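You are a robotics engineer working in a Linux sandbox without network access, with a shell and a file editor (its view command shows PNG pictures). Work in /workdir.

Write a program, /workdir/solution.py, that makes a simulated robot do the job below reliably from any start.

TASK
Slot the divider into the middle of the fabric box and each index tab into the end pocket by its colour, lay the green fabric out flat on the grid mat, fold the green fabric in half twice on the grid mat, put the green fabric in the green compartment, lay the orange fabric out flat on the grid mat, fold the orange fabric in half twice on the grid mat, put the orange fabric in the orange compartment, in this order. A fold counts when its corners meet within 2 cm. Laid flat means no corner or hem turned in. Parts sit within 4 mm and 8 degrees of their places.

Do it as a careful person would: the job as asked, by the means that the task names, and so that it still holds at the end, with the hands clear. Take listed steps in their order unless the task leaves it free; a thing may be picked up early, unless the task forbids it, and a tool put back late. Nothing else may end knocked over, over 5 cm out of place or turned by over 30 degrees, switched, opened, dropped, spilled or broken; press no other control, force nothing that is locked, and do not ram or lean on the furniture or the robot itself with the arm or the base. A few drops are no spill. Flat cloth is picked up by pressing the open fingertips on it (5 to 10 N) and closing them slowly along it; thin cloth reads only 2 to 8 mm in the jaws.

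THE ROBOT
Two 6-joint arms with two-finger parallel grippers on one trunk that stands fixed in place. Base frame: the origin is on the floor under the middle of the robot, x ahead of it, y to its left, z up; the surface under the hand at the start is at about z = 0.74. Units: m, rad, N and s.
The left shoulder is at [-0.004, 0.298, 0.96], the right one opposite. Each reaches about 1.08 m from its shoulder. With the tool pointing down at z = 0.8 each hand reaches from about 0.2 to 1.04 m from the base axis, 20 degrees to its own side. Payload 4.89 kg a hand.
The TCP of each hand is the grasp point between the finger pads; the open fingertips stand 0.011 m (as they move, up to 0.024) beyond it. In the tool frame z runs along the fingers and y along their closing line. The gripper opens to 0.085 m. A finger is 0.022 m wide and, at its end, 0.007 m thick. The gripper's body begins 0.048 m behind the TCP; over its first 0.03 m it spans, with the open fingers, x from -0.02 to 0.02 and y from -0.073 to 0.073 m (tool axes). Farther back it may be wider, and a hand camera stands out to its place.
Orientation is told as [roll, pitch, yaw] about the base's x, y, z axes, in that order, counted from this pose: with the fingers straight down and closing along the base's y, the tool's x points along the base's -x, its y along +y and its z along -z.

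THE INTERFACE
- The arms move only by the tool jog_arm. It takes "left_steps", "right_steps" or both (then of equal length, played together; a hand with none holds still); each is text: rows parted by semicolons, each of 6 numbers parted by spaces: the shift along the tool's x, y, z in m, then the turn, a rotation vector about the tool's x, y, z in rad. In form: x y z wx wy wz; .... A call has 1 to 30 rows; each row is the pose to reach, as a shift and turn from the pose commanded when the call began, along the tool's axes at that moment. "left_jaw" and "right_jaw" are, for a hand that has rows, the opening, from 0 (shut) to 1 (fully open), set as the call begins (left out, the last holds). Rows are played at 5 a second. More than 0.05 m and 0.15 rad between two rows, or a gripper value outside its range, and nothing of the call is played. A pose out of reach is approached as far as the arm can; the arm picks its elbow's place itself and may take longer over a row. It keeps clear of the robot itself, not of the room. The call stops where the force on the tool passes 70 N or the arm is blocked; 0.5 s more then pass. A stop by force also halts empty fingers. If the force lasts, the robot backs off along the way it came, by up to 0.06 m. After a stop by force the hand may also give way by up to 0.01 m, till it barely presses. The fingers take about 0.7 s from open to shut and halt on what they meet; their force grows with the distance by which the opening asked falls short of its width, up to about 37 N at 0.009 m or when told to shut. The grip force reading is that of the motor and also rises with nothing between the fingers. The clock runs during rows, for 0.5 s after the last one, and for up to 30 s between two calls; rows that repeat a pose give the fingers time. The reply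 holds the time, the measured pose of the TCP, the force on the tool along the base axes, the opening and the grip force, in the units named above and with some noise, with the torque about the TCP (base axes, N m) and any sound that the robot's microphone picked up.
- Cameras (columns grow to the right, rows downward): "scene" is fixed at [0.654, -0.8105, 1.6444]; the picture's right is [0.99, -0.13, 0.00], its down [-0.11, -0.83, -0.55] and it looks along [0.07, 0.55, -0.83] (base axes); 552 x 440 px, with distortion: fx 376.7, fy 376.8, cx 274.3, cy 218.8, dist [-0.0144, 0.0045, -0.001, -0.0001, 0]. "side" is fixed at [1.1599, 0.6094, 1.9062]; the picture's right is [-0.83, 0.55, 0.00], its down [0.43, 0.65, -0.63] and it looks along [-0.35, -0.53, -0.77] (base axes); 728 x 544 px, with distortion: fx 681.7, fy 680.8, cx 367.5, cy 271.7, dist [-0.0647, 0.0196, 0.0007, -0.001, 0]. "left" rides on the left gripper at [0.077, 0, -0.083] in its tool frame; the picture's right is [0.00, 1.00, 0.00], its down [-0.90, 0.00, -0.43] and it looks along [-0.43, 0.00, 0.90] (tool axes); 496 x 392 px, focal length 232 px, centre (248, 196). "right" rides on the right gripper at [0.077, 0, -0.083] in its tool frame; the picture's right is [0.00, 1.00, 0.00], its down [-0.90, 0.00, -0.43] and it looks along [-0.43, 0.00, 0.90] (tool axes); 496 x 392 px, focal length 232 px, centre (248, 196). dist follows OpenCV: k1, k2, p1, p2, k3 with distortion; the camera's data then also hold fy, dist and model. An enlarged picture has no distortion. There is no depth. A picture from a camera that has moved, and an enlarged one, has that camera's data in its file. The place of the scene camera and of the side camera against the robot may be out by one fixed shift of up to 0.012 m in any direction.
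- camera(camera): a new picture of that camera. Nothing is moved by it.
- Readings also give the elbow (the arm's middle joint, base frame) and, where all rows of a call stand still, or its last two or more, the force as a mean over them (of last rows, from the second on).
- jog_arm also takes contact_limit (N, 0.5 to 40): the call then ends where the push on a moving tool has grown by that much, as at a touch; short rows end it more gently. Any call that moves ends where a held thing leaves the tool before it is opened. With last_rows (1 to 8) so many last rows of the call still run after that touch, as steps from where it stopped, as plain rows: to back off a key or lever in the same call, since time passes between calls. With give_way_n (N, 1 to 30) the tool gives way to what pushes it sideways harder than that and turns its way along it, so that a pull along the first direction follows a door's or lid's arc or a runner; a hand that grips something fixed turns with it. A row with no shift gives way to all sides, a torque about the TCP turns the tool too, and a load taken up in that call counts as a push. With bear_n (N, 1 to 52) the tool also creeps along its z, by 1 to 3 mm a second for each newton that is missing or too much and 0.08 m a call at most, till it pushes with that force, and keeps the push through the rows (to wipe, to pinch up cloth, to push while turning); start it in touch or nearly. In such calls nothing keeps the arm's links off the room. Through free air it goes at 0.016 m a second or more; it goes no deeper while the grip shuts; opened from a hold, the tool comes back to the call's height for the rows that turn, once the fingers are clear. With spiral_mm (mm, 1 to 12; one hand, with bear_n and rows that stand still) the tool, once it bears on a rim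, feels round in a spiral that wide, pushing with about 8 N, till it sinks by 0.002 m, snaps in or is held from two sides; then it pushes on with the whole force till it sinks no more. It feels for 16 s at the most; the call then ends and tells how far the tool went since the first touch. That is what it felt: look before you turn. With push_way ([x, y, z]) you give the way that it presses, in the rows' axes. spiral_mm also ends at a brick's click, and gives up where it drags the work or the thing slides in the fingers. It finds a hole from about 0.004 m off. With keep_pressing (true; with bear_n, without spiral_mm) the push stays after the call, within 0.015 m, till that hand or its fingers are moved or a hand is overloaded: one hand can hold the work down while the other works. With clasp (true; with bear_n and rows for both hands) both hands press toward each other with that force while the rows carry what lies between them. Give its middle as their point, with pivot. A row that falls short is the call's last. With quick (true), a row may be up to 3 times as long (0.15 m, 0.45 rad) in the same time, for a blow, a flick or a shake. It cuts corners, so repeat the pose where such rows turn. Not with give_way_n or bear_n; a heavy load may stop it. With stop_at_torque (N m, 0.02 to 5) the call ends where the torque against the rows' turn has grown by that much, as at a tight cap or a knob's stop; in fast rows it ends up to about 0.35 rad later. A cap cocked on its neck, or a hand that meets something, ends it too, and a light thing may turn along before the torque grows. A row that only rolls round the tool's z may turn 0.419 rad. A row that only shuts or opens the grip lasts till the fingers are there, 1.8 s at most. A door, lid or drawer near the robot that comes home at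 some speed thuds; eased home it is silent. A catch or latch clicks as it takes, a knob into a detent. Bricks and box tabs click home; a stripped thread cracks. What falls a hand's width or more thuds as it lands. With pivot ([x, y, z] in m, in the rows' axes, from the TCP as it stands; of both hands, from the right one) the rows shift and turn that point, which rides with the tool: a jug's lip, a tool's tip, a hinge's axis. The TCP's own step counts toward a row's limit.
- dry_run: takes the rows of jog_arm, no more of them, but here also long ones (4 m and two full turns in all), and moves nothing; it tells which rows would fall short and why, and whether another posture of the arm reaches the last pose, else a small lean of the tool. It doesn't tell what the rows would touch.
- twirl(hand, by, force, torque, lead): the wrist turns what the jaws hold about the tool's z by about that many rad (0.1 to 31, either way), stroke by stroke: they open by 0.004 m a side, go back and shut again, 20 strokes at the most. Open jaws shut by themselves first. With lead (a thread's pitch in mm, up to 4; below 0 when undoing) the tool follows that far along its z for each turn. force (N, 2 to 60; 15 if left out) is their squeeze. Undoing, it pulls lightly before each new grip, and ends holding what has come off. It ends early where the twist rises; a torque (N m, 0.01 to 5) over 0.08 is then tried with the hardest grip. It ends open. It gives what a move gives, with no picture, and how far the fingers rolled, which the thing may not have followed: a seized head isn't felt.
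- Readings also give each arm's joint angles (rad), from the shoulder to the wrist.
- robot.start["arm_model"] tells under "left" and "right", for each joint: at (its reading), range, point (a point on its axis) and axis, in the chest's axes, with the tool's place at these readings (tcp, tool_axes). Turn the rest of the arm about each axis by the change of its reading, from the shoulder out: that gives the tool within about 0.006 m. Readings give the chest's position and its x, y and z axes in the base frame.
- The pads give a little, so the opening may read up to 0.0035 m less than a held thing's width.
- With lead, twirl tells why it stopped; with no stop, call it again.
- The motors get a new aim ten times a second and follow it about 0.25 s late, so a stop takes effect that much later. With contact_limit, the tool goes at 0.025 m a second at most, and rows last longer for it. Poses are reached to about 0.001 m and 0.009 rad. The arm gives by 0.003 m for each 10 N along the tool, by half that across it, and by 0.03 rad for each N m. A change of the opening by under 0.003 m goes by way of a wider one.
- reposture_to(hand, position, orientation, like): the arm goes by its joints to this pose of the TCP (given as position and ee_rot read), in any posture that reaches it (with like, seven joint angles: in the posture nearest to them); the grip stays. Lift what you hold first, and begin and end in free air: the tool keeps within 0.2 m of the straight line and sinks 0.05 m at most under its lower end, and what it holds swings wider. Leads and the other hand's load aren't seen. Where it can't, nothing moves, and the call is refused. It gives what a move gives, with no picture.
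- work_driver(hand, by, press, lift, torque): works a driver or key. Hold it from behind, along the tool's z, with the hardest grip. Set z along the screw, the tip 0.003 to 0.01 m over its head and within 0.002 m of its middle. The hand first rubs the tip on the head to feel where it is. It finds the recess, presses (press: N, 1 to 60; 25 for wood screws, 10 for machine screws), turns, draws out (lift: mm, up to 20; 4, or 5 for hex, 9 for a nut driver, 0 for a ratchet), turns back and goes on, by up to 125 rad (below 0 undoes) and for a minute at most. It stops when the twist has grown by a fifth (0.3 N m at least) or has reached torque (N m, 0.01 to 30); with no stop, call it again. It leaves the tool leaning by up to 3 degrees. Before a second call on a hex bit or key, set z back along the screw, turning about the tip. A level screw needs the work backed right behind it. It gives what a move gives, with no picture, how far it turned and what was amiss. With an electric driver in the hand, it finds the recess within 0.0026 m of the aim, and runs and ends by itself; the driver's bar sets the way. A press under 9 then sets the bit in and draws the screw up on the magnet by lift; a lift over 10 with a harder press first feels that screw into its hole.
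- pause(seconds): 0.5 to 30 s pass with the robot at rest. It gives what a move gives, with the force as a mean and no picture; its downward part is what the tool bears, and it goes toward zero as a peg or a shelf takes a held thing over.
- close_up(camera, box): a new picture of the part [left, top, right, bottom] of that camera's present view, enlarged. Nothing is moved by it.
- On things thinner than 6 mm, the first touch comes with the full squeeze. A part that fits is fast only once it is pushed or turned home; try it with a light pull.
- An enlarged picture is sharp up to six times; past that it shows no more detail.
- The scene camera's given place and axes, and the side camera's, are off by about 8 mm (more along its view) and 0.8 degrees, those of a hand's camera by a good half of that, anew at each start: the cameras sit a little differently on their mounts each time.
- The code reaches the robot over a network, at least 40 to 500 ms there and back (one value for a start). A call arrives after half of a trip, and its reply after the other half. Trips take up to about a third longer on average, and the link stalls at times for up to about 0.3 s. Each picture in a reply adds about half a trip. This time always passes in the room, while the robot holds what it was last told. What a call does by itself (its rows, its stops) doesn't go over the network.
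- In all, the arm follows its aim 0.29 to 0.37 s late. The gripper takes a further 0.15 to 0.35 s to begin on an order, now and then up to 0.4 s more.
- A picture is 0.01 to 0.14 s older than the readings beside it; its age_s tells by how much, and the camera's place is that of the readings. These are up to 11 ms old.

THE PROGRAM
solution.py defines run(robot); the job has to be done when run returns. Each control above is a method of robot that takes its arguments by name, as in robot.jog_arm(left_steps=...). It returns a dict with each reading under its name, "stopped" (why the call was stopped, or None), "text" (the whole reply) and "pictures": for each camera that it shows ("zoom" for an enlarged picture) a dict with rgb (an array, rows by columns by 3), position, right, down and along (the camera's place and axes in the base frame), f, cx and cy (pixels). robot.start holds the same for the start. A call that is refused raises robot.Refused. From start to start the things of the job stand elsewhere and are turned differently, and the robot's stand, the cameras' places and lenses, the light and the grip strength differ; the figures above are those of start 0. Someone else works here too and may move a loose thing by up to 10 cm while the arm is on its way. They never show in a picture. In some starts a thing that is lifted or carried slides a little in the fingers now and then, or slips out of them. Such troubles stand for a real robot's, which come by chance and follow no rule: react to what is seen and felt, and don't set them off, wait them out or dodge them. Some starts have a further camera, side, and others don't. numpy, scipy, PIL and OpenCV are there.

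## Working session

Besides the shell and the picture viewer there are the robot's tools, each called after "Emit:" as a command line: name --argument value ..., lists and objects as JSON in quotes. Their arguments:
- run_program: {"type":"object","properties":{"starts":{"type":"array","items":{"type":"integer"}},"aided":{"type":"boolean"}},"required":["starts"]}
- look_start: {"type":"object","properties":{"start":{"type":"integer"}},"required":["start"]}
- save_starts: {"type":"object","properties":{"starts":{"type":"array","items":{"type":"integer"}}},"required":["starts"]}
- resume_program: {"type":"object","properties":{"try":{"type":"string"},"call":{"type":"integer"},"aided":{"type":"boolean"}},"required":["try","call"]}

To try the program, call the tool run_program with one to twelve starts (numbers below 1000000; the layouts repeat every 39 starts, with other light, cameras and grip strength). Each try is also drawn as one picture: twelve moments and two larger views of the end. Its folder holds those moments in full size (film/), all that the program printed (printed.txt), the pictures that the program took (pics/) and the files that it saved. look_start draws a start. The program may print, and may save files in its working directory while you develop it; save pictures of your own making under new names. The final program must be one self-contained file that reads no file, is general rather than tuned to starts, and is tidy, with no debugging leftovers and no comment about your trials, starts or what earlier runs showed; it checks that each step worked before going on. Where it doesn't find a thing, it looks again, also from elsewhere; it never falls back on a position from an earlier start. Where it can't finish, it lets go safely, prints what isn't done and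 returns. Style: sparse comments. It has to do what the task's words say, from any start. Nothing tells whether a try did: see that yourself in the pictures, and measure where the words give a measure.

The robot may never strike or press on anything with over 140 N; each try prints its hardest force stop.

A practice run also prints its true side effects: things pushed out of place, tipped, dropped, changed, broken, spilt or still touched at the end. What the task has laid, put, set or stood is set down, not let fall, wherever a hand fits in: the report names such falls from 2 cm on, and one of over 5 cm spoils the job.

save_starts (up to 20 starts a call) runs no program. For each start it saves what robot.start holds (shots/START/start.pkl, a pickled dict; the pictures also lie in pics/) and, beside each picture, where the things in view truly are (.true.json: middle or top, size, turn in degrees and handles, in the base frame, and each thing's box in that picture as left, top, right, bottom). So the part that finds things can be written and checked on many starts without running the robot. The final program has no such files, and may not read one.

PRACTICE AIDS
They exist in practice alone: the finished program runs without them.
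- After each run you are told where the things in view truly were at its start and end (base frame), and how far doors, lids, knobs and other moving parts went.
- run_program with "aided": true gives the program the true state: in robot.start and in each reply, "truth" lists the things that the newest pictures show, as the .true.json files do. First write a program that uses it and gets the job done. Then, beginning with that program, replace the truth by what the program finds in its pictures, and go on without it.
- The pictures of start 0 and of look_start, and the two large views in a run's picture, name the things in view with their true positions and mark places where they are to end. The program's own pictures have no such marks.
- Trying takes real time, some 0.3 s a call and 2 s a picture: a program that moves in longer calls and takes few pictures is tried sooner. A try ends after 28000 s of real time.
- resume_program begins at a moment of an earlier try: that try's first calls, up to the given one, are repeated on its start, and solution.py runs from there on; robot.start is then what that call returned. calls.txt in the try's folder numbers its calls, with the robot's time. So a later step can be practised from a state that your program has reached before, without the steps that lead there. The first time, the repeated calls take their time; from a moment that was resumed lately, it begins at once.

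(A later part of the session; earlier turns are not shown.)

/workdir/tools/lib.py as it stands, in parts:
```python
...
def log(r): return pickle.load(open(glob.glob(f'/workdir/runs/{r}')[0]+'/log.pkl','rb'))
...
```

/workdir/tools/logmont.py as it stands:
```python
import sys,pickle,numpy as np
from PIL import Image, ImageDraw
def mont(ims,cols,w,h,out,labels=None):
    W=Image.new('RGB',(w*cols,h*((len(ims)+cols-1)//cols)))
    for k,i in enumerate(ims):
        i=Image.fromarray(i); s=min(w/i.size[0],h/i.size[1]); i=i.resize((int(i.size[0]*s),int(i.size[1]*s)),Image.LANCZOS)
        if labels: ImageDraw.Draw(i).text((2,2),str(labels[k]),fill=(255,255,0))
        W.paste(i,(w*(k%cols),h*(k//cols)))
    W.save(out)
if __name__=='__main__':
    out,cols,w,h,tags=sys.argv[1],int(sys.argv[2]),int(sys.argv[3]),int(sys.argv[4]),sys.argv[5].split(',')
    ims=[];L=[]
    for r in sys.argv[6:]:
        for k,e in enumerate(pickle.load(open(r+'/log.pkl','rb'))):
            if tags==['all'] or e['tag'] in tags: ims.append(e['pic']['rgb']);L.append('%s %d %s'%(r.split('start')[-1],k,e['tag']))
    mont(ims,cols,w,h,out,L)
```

View /workdir/view/b.png

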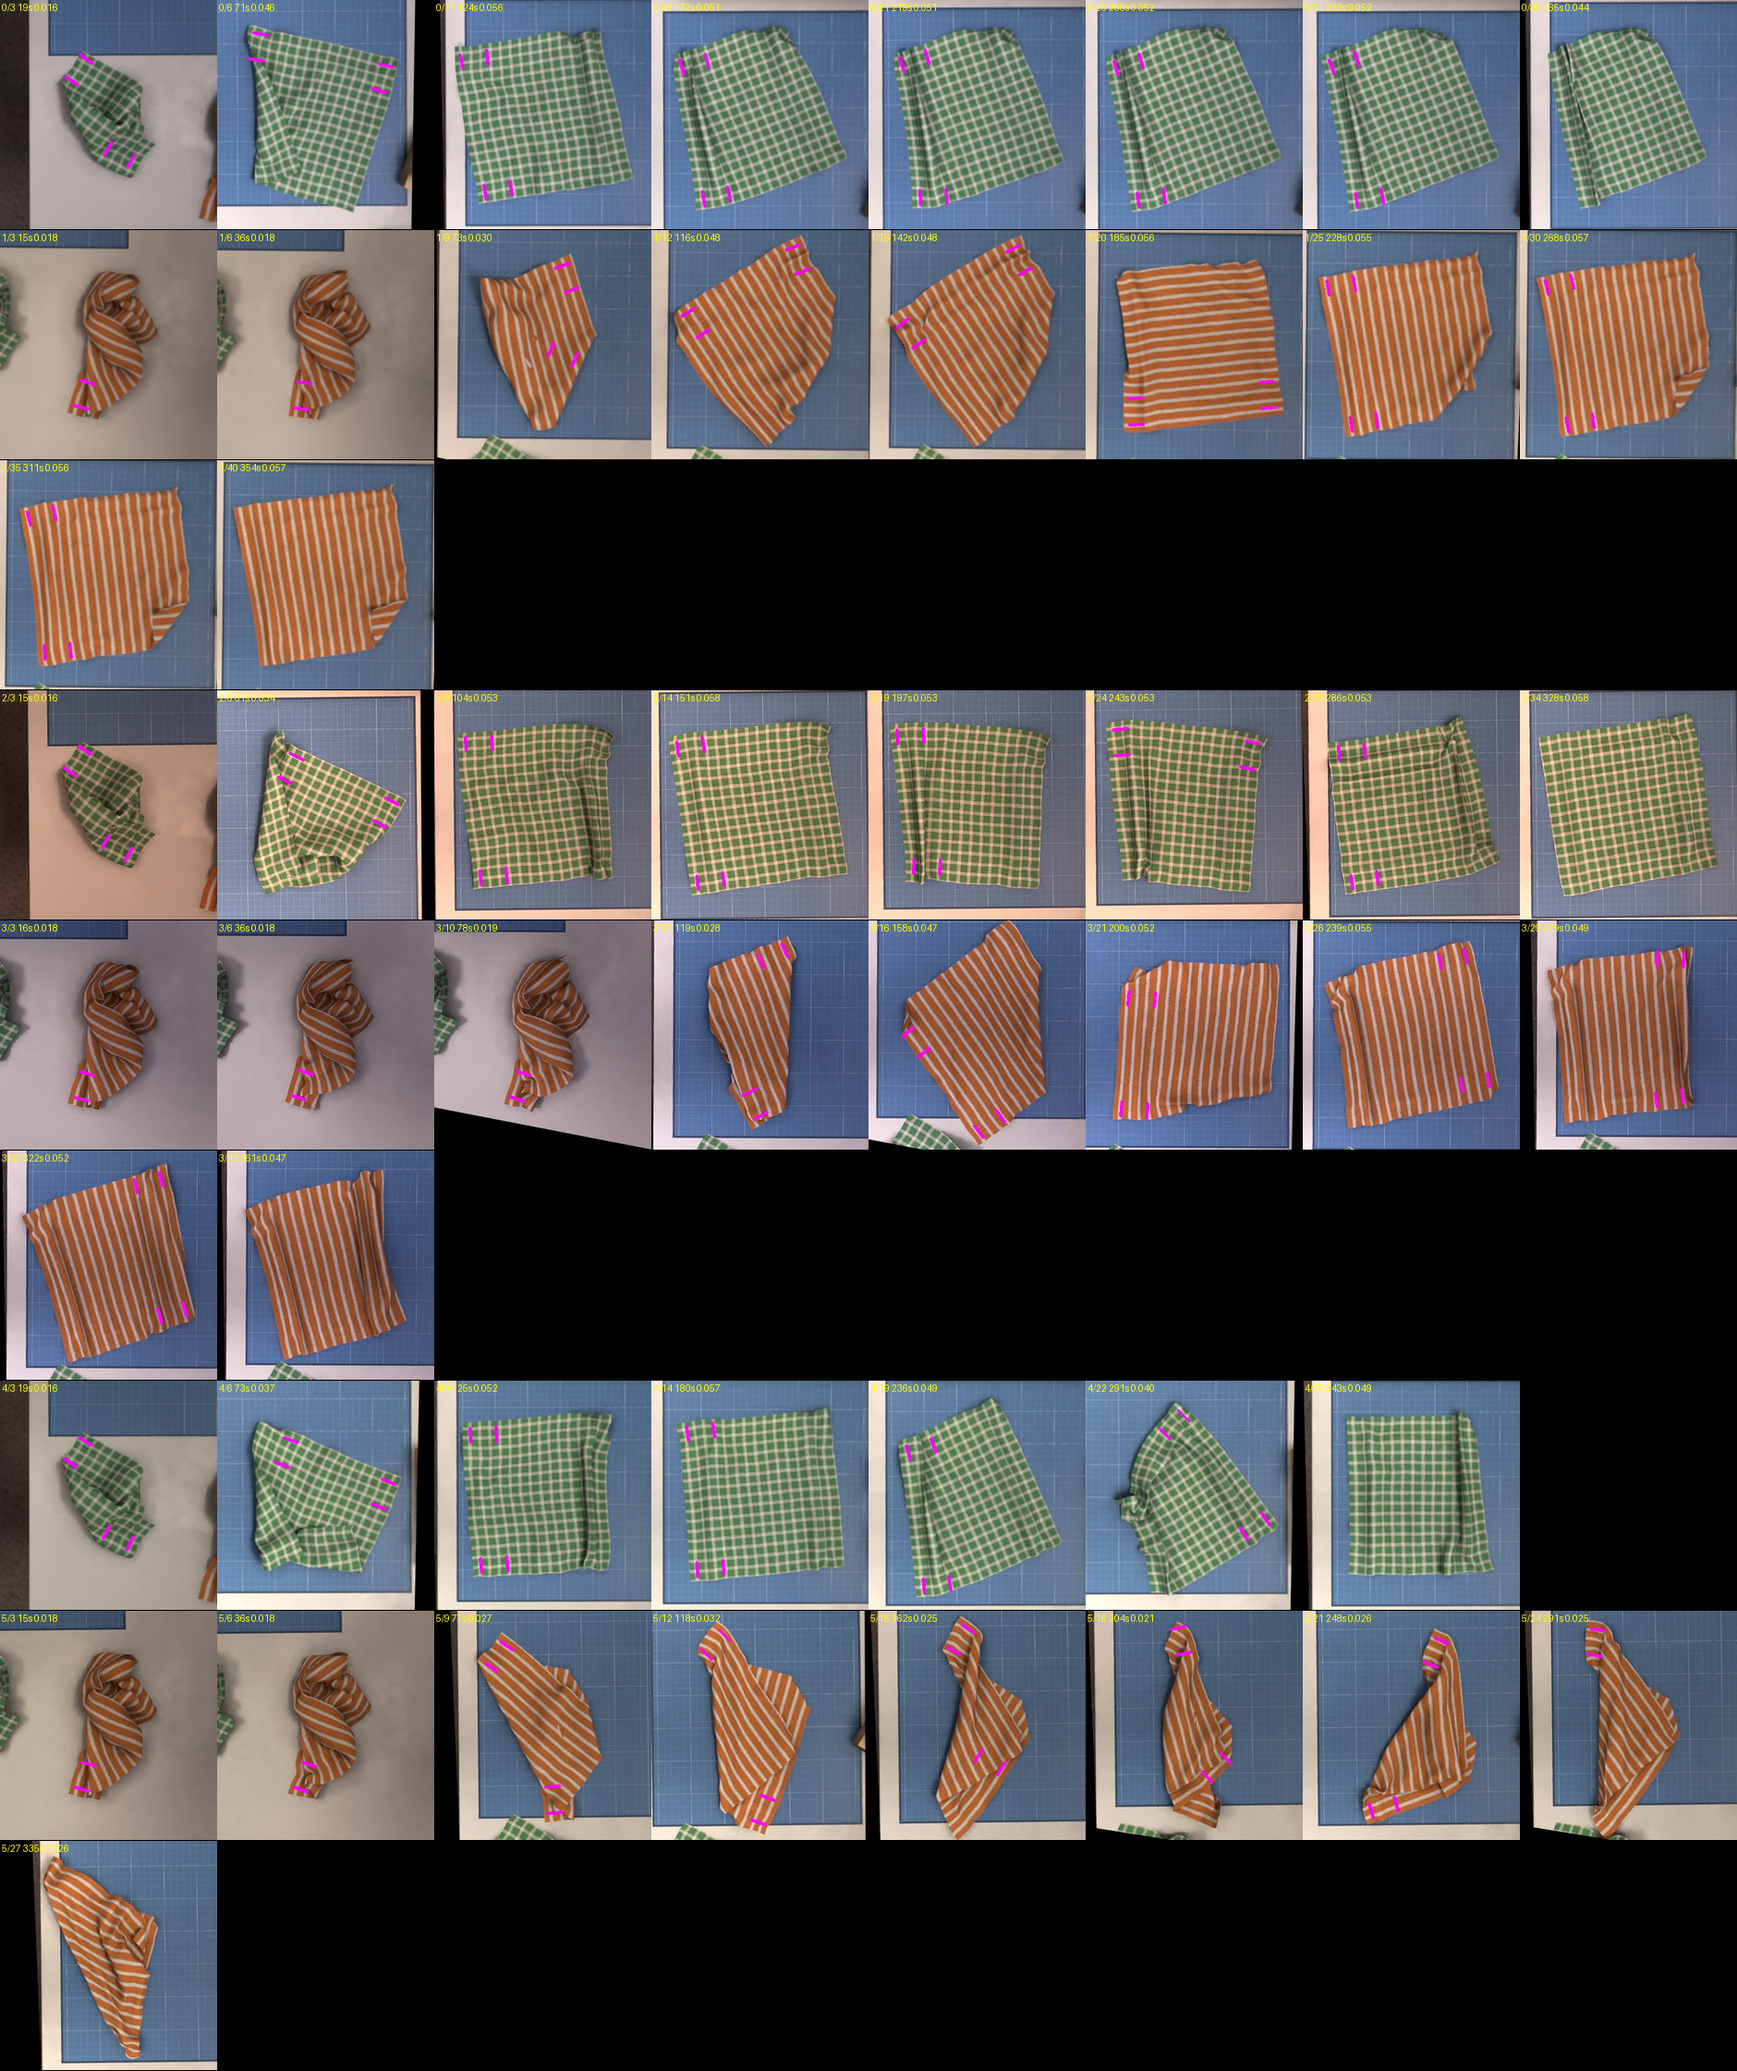

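View /workdir/view/c.png

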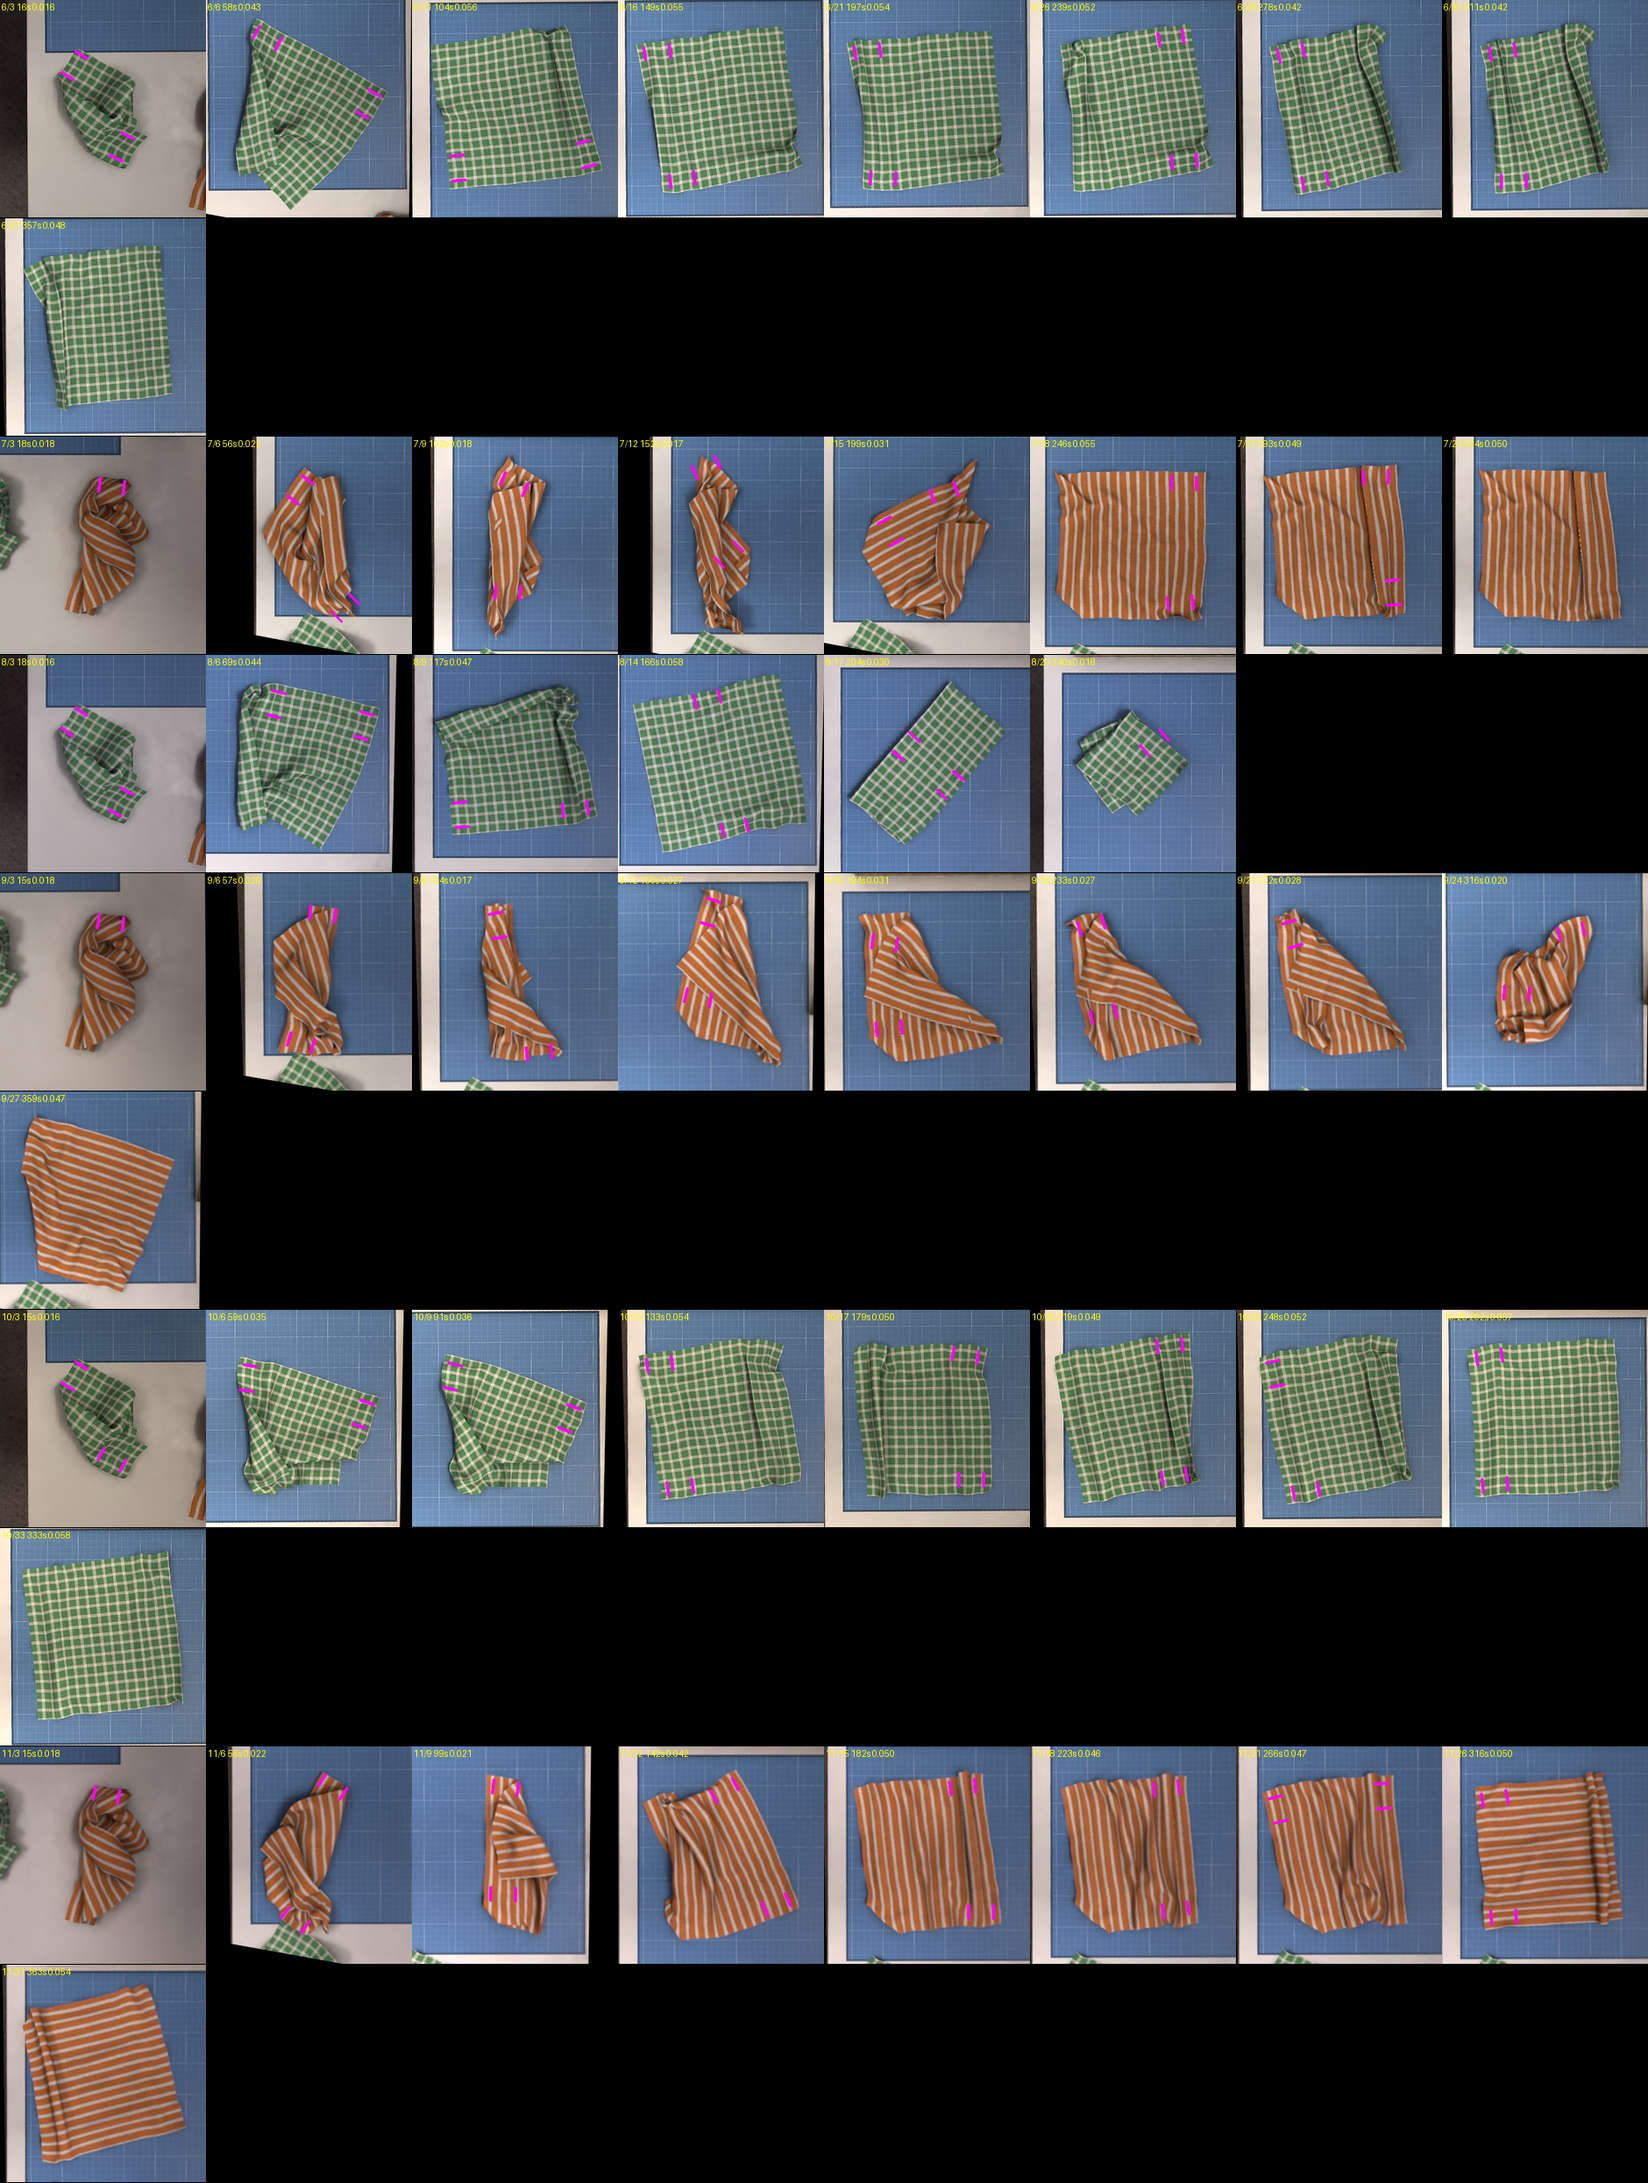

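```bash
cd /workdir && ls runs/017_start1/film/ runs/017_start0/film runs/017_start7/film runs/017_start3/film | tr '\n' ' '; for s in 1 0 7 3; do grep -E "taut" runs/017_start$s/notes.txt | cut -d' ' -f2 | tr '\n' ' '; echo; done; python3 -c "
from PIL import Image; import glob
print(Image.open(sorted(glob.glob('runs/017_start1/film/*'))[0]).size)"
```

```text
runs/017_start0/film: 00_0s.png 01_19s.png 02_48s.png 03_67s.png 04_94s.png 05_118s.png 06_153s.png 07_183s.png 08_219s.png 09_260s.png 10_313s.png 11_371s.png  runs/017_start1/film/: 00_0s.png 01_18s.png 02_41s.png 03_63s.png 04_83s.png 05_111s.png 06_134s.png 07_174s.png 08_208s.png 09_245s.png 10_307s.png 11_359s.png  runs/017_start3/film: 00_0s.png 01_18s.png 02_42s.png 03_65s.png 04_86s.png 05_115s.png 06_137s.png 07_180s.png 08_215s.png 09_253s.png 10_315s.png 11_365s.png  runs/017_start7/film: 00_0s.png 01_20s.png 02_39s.png 03_64s.png 04_89s.png 05_114s.png 06_139s.png 07_164s.png 08_195s.png 09_248s.png 10_304s.png 11_340s.png 98 105 168 174 209 216 251 257 291 298 336 343 
51 59 102 110 150 158 198 205 245 252 292 299 342 351 
83 91 131 139 178 186 224 233 276 283 317 324 
139 147 182 188 221 228 262 270 306 313 345 352 
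(640, 400)
```

```bash
cd /workdir && cat > tools/t10.py <<'E'
from lib import *
ims=[];L=[]
for s,ns in (('0',(1,2)),('2',(0,1,2)),('4',(0,1)),('10',(0,1)),('6',(2,3)),('3',(2,))):
    lg=log(f'017_start{s}')
    idx=[k for k,e in enumerate(lg) if e['tag']=='drawn']
    for n in ns:
        if 2*n>=len(idx): continue
        k=idx[2*n]
        for e in lg[k:k+2]:
            im=e['pic']['rgb']; h,w=im.shape[:2]
            ims.append(im[h//10:-h//8]); L.append('%s/%d %s'%(s,k,e['cam']))
mont(ims,6,310,200,'view/a.png',L)
E
python3 tools/t10.py
```

```text
(no output)
```

View /workdir/view/a.png

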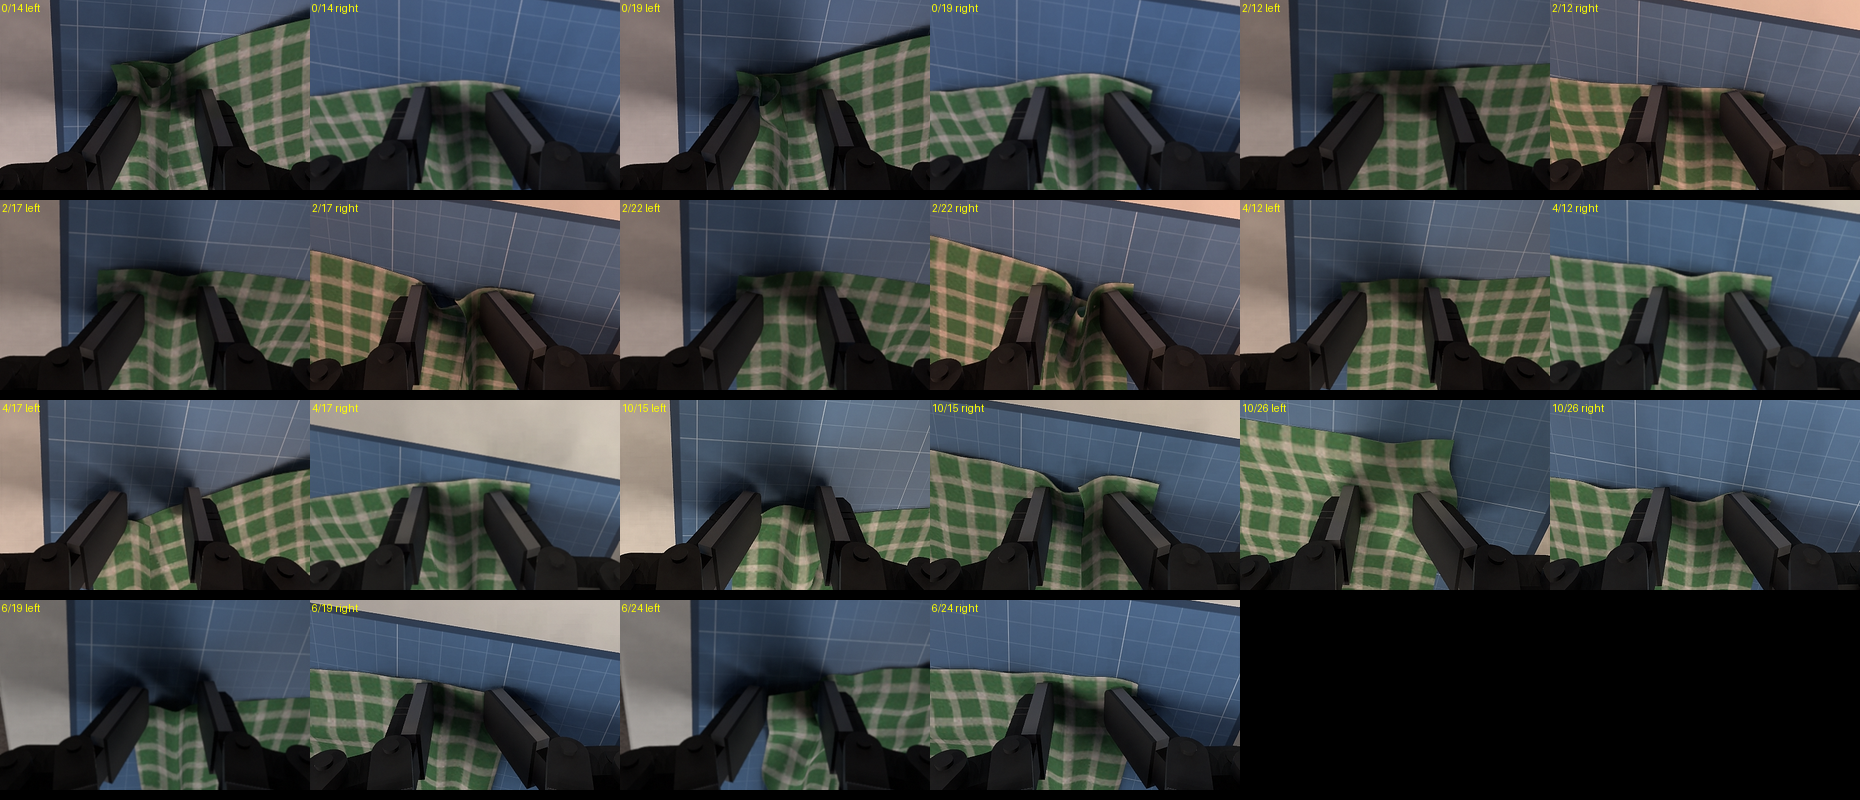

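```bash
cd /workdir && ls && wc -l src/*.py body.py && cat src/00_core.py
```

```text
__pycache__
base.py
body.py
mk.sh
old_chain.py
old_chain2.py
old_cloth13.py
old_cloth16.py
old_fabric11.py
old_fabric12.py
old_fabric13.py
old_fabric14.py
old_fabric15.py
old_fabric16.py
pics
runs
shots
solution.py
src
start0
tools
view
  272 src/00_core.py
  296 src/10_vision.py
  216 src/30_cloth.py
  392 src/40_fabric.py
   23 src/dev.py
   59 src/dev2.py
   28 body.py
 1286 total
"""Fits the divider and index tabs into the fabric box, then spreads, folds and stows both fabrics."""
import collections
import copy
import itertools

import cv2
import numpy as np
from scipy import ndimage
from scipy.optimize import least_squares
from scipy.spatial.transform import Rotation

HANDS = ('left', 'right')
UP = np.array([0.0, 0.0, 1.0])
TOOL_DOWN = np.diag([-1.0, 1.0, -1.0])
FULL_OPEN = 0.085


class Trouble(Exception):
    """A step that did not work."""


# ---------------------------------------------------------------- geometry

def unit(v):
    v = np.asarray(v, float)
    return v / max(np.linalg.norm(v), 1e-12)


def norm(v):
    return float(np.linalg.norm(v))


def turn(v):
    return cv2.Rodrigues(np.array(v, float))[0]


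def rotvec(R):
    return Rotation.from_matrix(R).as_rotvec()


def heading(angle):
    return np.array([np.cos(angle), np.sin(angle), 0.0])


def bearing(v):
    return float(np.arctan2(v[1], v[0]))


def wrap(angle, period=2 * np.pi):
    return (angle + period / 2) % period - period / 2


def at_height(p, z):
    return np.array([p[0], p[1], z])


def level(v):
    return unit(at_height(v, 0.0))


def tool_frame(fingers, closing):
    z = unit(fingers)
    y = unit(np.asarray(closing, float) - z * np.dot(closing, z))
    return np.column_stack([np.cross(y, z), y, z])


def leaning(closing, lean=0.0):
    """Fingers down and closing along a level line, leant about it away from the camera's side."""
    return tool_frame(-UP, closing) @ turn([0.0, -lean, 0.0])


def flipped(R):
    return R @ np.diag([-1.0, -1.0, 1.0])


def eased(n):
    s = np.arange(1, n + 1) / n
    return s * s * (3 - 2 * s)


class Arm:
    """Kinematics of one arm, from the model in the start's readings."""
    JOINTS = [0, 1, 3, 4, 5, 6]
    LINKS = [0.075, 0.075, 0.065, 0.058, 0.05]
    HAND = np.array([[0, 0, 0.008, 0.016], [0, -0.028, -0.028, 0.018], [0, 0.028, -0.028, 0.018], [0, -0.048, -0.06, 0.023],
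                     [0, 0.048, -0.06, 0.023], [0, 0, -0.085, 0.043], [0.077, 0, -0.088, 0.028], [-0.042, 0, -0.075, 0.024]])

    def __init__(self, model, chest, axes):
        axes = np.array(axes, float)
        self.at = np.array(model['at'])[self.JOINTS]
        self.limits = np.array(model['range'])[self.JOINTS]
        self.points = np.array(model['point'])[self.JOINTS] @ axes + chest
        self.axes = np.array([unit(a) for a in np.array(model['axis'])[self.JOINTS] @ axes])
        self.tcp = np.array(model['tcp']) @ axes + chest
        self.R = (np.array(model['tool_axes']) @ axes).T
        self.base = self.points[0]
        self.hand_length = np.dot(self.tcp - self.points[4], self.R[:, 2])
        self.wrist = self.tcp - self.hand_length * self.R[:, 2]
        self.normal = self.axes[1]
        self.in_plane = UP + 1j * np.cross(self.normal, UP)
        self.senses = np.sign(np.r_[self.axes[0] @ UP, self.axes[1:4] @ self.normal, 1, 1])
        self.wrist_side = np.sign(np.cross(self.R[:, 2], self.normal) @ self.axes[4])
        self.sixth_by_fifth = np.cross(self.axes[4], self.axes[5])

    def forward(self, q):
        R, t, points, axes = np.eye(3), np.zeros(3), [], []
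        for point, axis, change in zip(self.points, self.axes, q - self.at):
            points.append(R @ point + t)
            axes.append(R @ axis)
            Q = cv2.Rodrigues(axes[-1] * change)[0]
            R, t = Q @ R, Q @ (t - points[-1]) + points[-1]
        return R @ self.tcp + t, R @ self.R, np.array(points), np.array(axes)

    def solve(self, p, R, spare=0.1, any_roll=False):
        """Joint angles for a pose in the arm's first posture, or None if a joint would be near its end."""
        wrist = p - self.hand_length * R[:, 2] - self.base
        offset = (self.wrist - self.base) @ self.normal / np.hypot(*wrist[:2])
        swing = bearing(wrist) + np.arccos(np.clip(offset, -1, 1)) - bearing(self.normal)
        back = turn(-swing * UP)
        pitch = np.angle(-1j * self.wrist_side * (back @ R[:, 2] @ self.in_plane) / (self.axes[4] @ self.in_plane))
        shoulder, upper, fore = np.diff(self.points[:4], axis=0) @ self.in_plane
        target = back @ wrist @ self.in_plane - shoulder + (self.points[3] - self.wrist) @ self.in_plane * np.exp(1j * pitch)
        cosine = (abs(target) ** 2 - abs(upper) ** 2 - abs(fore) ** 2) / abs(2 * upper * fore)
        if abs(cosine) > 1:
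            return None
        elbow = np.copysign(np.arccos(cosine), np.angle(fore / upper)) - np.angle(fore / upper)
        lift = np.angle(target / (upper + fore * np.exp(1j * elbow)))
        rest = turn(-pitch * self.normal) @ back @ R @ self.R.T
        fifth, sixth = rest @ self.axes[5], self.axes[4] @ rest
        changes = [swing, lift, elbow, pitch - lift - elbow, np.arctan2(fifth @ self.sixth_by_fifth, fifth @ self.axes[5]),
                   np.arctan2(sixth @ self.sixth_by_fifth, sixth @ self.axes[4])]
        middle = self.limits.mean(1)
        q = middle + wrap(self.at + self.senses * changes - middle)
        room = self.limits[:, 1] - middle - np.abs(q - middle)
        return q if room[:5 if any_roll else 6].min() > spare and room[2] > 2 * spare else None

    def outward(self, p):
        return level(p - self.base)

    def balls(self, p, R):
        """The forearm, wrist and hand at a pose as rows of centre and radius; None if out of reach."""
        q = self.solve(p, R)
        if q is None:
            return None
        joints = np.column_stack([np.vstack([self.forward(q)[2][2:5], p - np.outer([self.hand_length, 0.13], R[:, 2])]), self.LINKS])
        links = [np.linspace(a, b, 2 + int(norm(b - a) / 0.04)) for a, b in zip(joints, joints[1:])]
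        return np.vstack(links + [np.column_stack([p + self.HAND[:, :3] @ R.T, self.HAND[:, 3]])])


# ---------------------------------------------------------------- motion

class Body:
    """The robot's readings and moves, in the base frame."""

    def __init__(self, robot):
        self.robot = robot
        self.now = start = robot.start
        self.jaws = {hand: FULL_OPEN for hand in HANDS}
        self.arms = {h: Arm(start['arm_model'][h], start['chest position'], start['chest axes']) for h in HANDS}

    def pose(self, hand):
        R = Rotation.from_euler('xyz', self.now[hand + '_ee_rot']).as_matrix() @ TOOL_DOWN
        return np.array(self.now[hand + '_position']), R

    def joints(self, hand):
        return np.array(self.now[hand + '_joint angles'])[Arm.JOINTS]

    def width(self, hand):
        return self.now[hand + '_gripper_width']

    def force(self, hand):
        return np.array(self.now[hand + '_wrist_force'])

    def wait(self, seconds):
        self.now = self.robot.pause(seconds=seconds)

    def play(self, paths, jaws=None, **options):
        """Plays a list of poses for each hand; returns why it was stopped, if it was."""
        first, length = 0, max(len(path) for path in paths.values())
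        paths = {hand: path + path[-1:] * (length - len(path)) for hand, path in paths.items()}
        while first < length:
            for hand, path in paths.items():
                p0, R0 = self.pose(hand)
                rows = [np.r_[R0.T @ (p - p0), rotvec(R0.T @ R)] for p, R in path[first:first + 30]]
                options[hand + '_steps'] = ';'.join(' '.join('%.5f' % v for v in row) for row in rows)
                if jaws and hand in jaws:
                    self.jaws[hand] = jaws[hand]
                    options[hand + '_jaw'] = float(np.clip(jaws[hand] / FULL_OPEN, 0, 1))
            self.now = self.robot.jog_arm(**options)
            stopped = self.now['stopped']
            if stopped and 'left the tool' in stopped and all(self.jaws[hand] for hand in paths):
                first += max(1, int(np.argmin([sum(norm(path[i][0] - self.pose(hand)[0]) for hand, path in paths.items())
                                               for i in range(first, min(first + 30, length))])))
            elif stopped:
                return stopped
            else:
                first += 30
        return None

    def leg(self, hand, start, goal):
        """A straight line between poses, as a function of 0..1; a large turn goes the wrist's way."""
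        (p0, R0), (p, R), arm = start, goal, self.arms[hand]
        w = rotvec(R0.T @ R)
        first, last = (arm.solve(p0, R0, spare=-0.1), arm.solve(p, R)) if norm(w) > 0.5 else (None, None)
        if first is None or last is None:
            return lambda s: (p0 + s * (p - p0), R0 @ turn(s * w))
        return lambda s: (p0 + s * (p - p0), arm.forward(first + s * (last - first))[1])

    def line(self, hand, start, goal, rows):
        leg = self.leg(hand, start, goal)
        return [leg(s) for s in np.arange(1, rows + 1) / rows]

    def sweep(self, routes, speed=0.22, jaws=None, ease=False, **options):
        """Takes each hand through its list of poses, in step with the other."""
        legs, lengths = [], []
        here = {hand: self.pose(hand) for hand in routes}
        for i in range(max(len(route) for route in routes.values())):
            goals = {hand: route[min(i, len(route) - 1)] for hand, route in routes.items()}
            legs.append({hand: self.leg(hand, here[hand], goals[hand]) for hand in routes})
            here, rows = goals, 0.01
            for leg in legs[-1].values():
                poses = [leg(s) for s in np.linspace(0, 1, 7)]
                for (p, R), (q, Q) in zip(poses, poses[1:]):
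                    rows = max(rows, 6 * norm(q - p) / (0.2 * speed), 6 * norm(rotvec(R.T @ Q)) / 0.135)
            lengths.append(rows if ease else np.ceil(rows))
        ends = np.r_[0, np.cumsum(lengths)]
        times = ends[-1] * eased(int(np.ceil(1.5 * ends[-1]))) if ease else np.arange(1, ends[-1] + 1)
        index = np.clip(np.searchsorted(ends, times) - 1, 0, len(legs) - 1)
        paths = {hand: [legs[i][hand]((t - ends[i]) / lengths[i]) for i, t in zip(index, times)] for hand in routes}
        return self.play(paths, jaws, **options)

    def move(self, hand, p, R=None, speed=0.22, jaw=None, **options):
        goal = np.asarray(p, float), self.pose(hand)[1] if R is None else R
        return self.sweep({hand: [goal]}, speed, None if jaw is None else {hand: jaw}, **options)

    def travel(self, goals, jaws=None):
        """Takes the hands through free air, by the way that best keeps the arms apart."""
        here = {hand: self.pose(hand) for hand in HANDS}
        there = {**here, **goals}
        apart = lambda poses: {h: (p + 0.04 * UP - 0.09 * self.arms[h].outward(p), R) if h in goals else (p, R)
                               for h, (p, R) in poses.items()}
        enough, best = min(0.04, self.room(here) - 0.003, self.room(there) - 0.003), (-np.inf, None)
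        for way in ([there], [apart(here), there], [apart(there), there], [apart(here), apart(there), there]):
            legs = [{hand: self.leg(hand, a[hand], b[hand]) for hand in HANDS} for a, b in zip([here] + way, way)]
            room = min(self.room({hand: leg[hand](s) for hand in HANDS}) for leg in legs for s in (0.2, 0.4, 0.6, 0.8))
            best = max(best, (room, way), key=lambda option: option[0])
            if room >= enough:
                break
        stopped = self.sweep({hand: [poses[hand] for poses in best[1]] for hand in goals}, jaws=jaws)
        if stopped or not all(self.is_at(hand, *goal) for hand, goal in goals.items()):
            raise Trouble(stopped or 'an arm fell short')

    def is_at(self, hand, p, R):
        q, Q = self.pose(hand)
        return norm(q - p) < 0.012 and norm(rotvec(R.T @ Q)) < 0.06

    def stay(self, hands, rows=3, jaw=None, **options):
        jaws = None if jaw is None else {h: jaw for h in hands}
        return self.play({h: [self.pose(h)] * rows for h in hands}, jaws, **options)

    def nearest_flip(self, hand, p, R):
        """Of the two equal grips, the one in reach that needs the least turning of the wrist."""
        options = [(Q, self.arms[hand].solve(p, Q)) for Q in (R, flipped(R))]
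        options = [(abs(q[5] - self.joints(hand)[5]) + abs(q[5]), i, Q) for i, (Q, q) in enumerate(options) if q is not None]
        return min(options)[2] if options else None

    def room(self, poses):
        """The gap between the arms with both hands at these poses; negative if one is out of reach."""
        left, right = (self.arms[hand].balls(*poses[hand]) for hand in HANDS)
        if left is None or right is None:
            return -1.0
        return float((np.linalg.norm(left[:, None, :3] - right[:, :3], axis=2) - left[:, 3:] - right[:, 3]).min())
```

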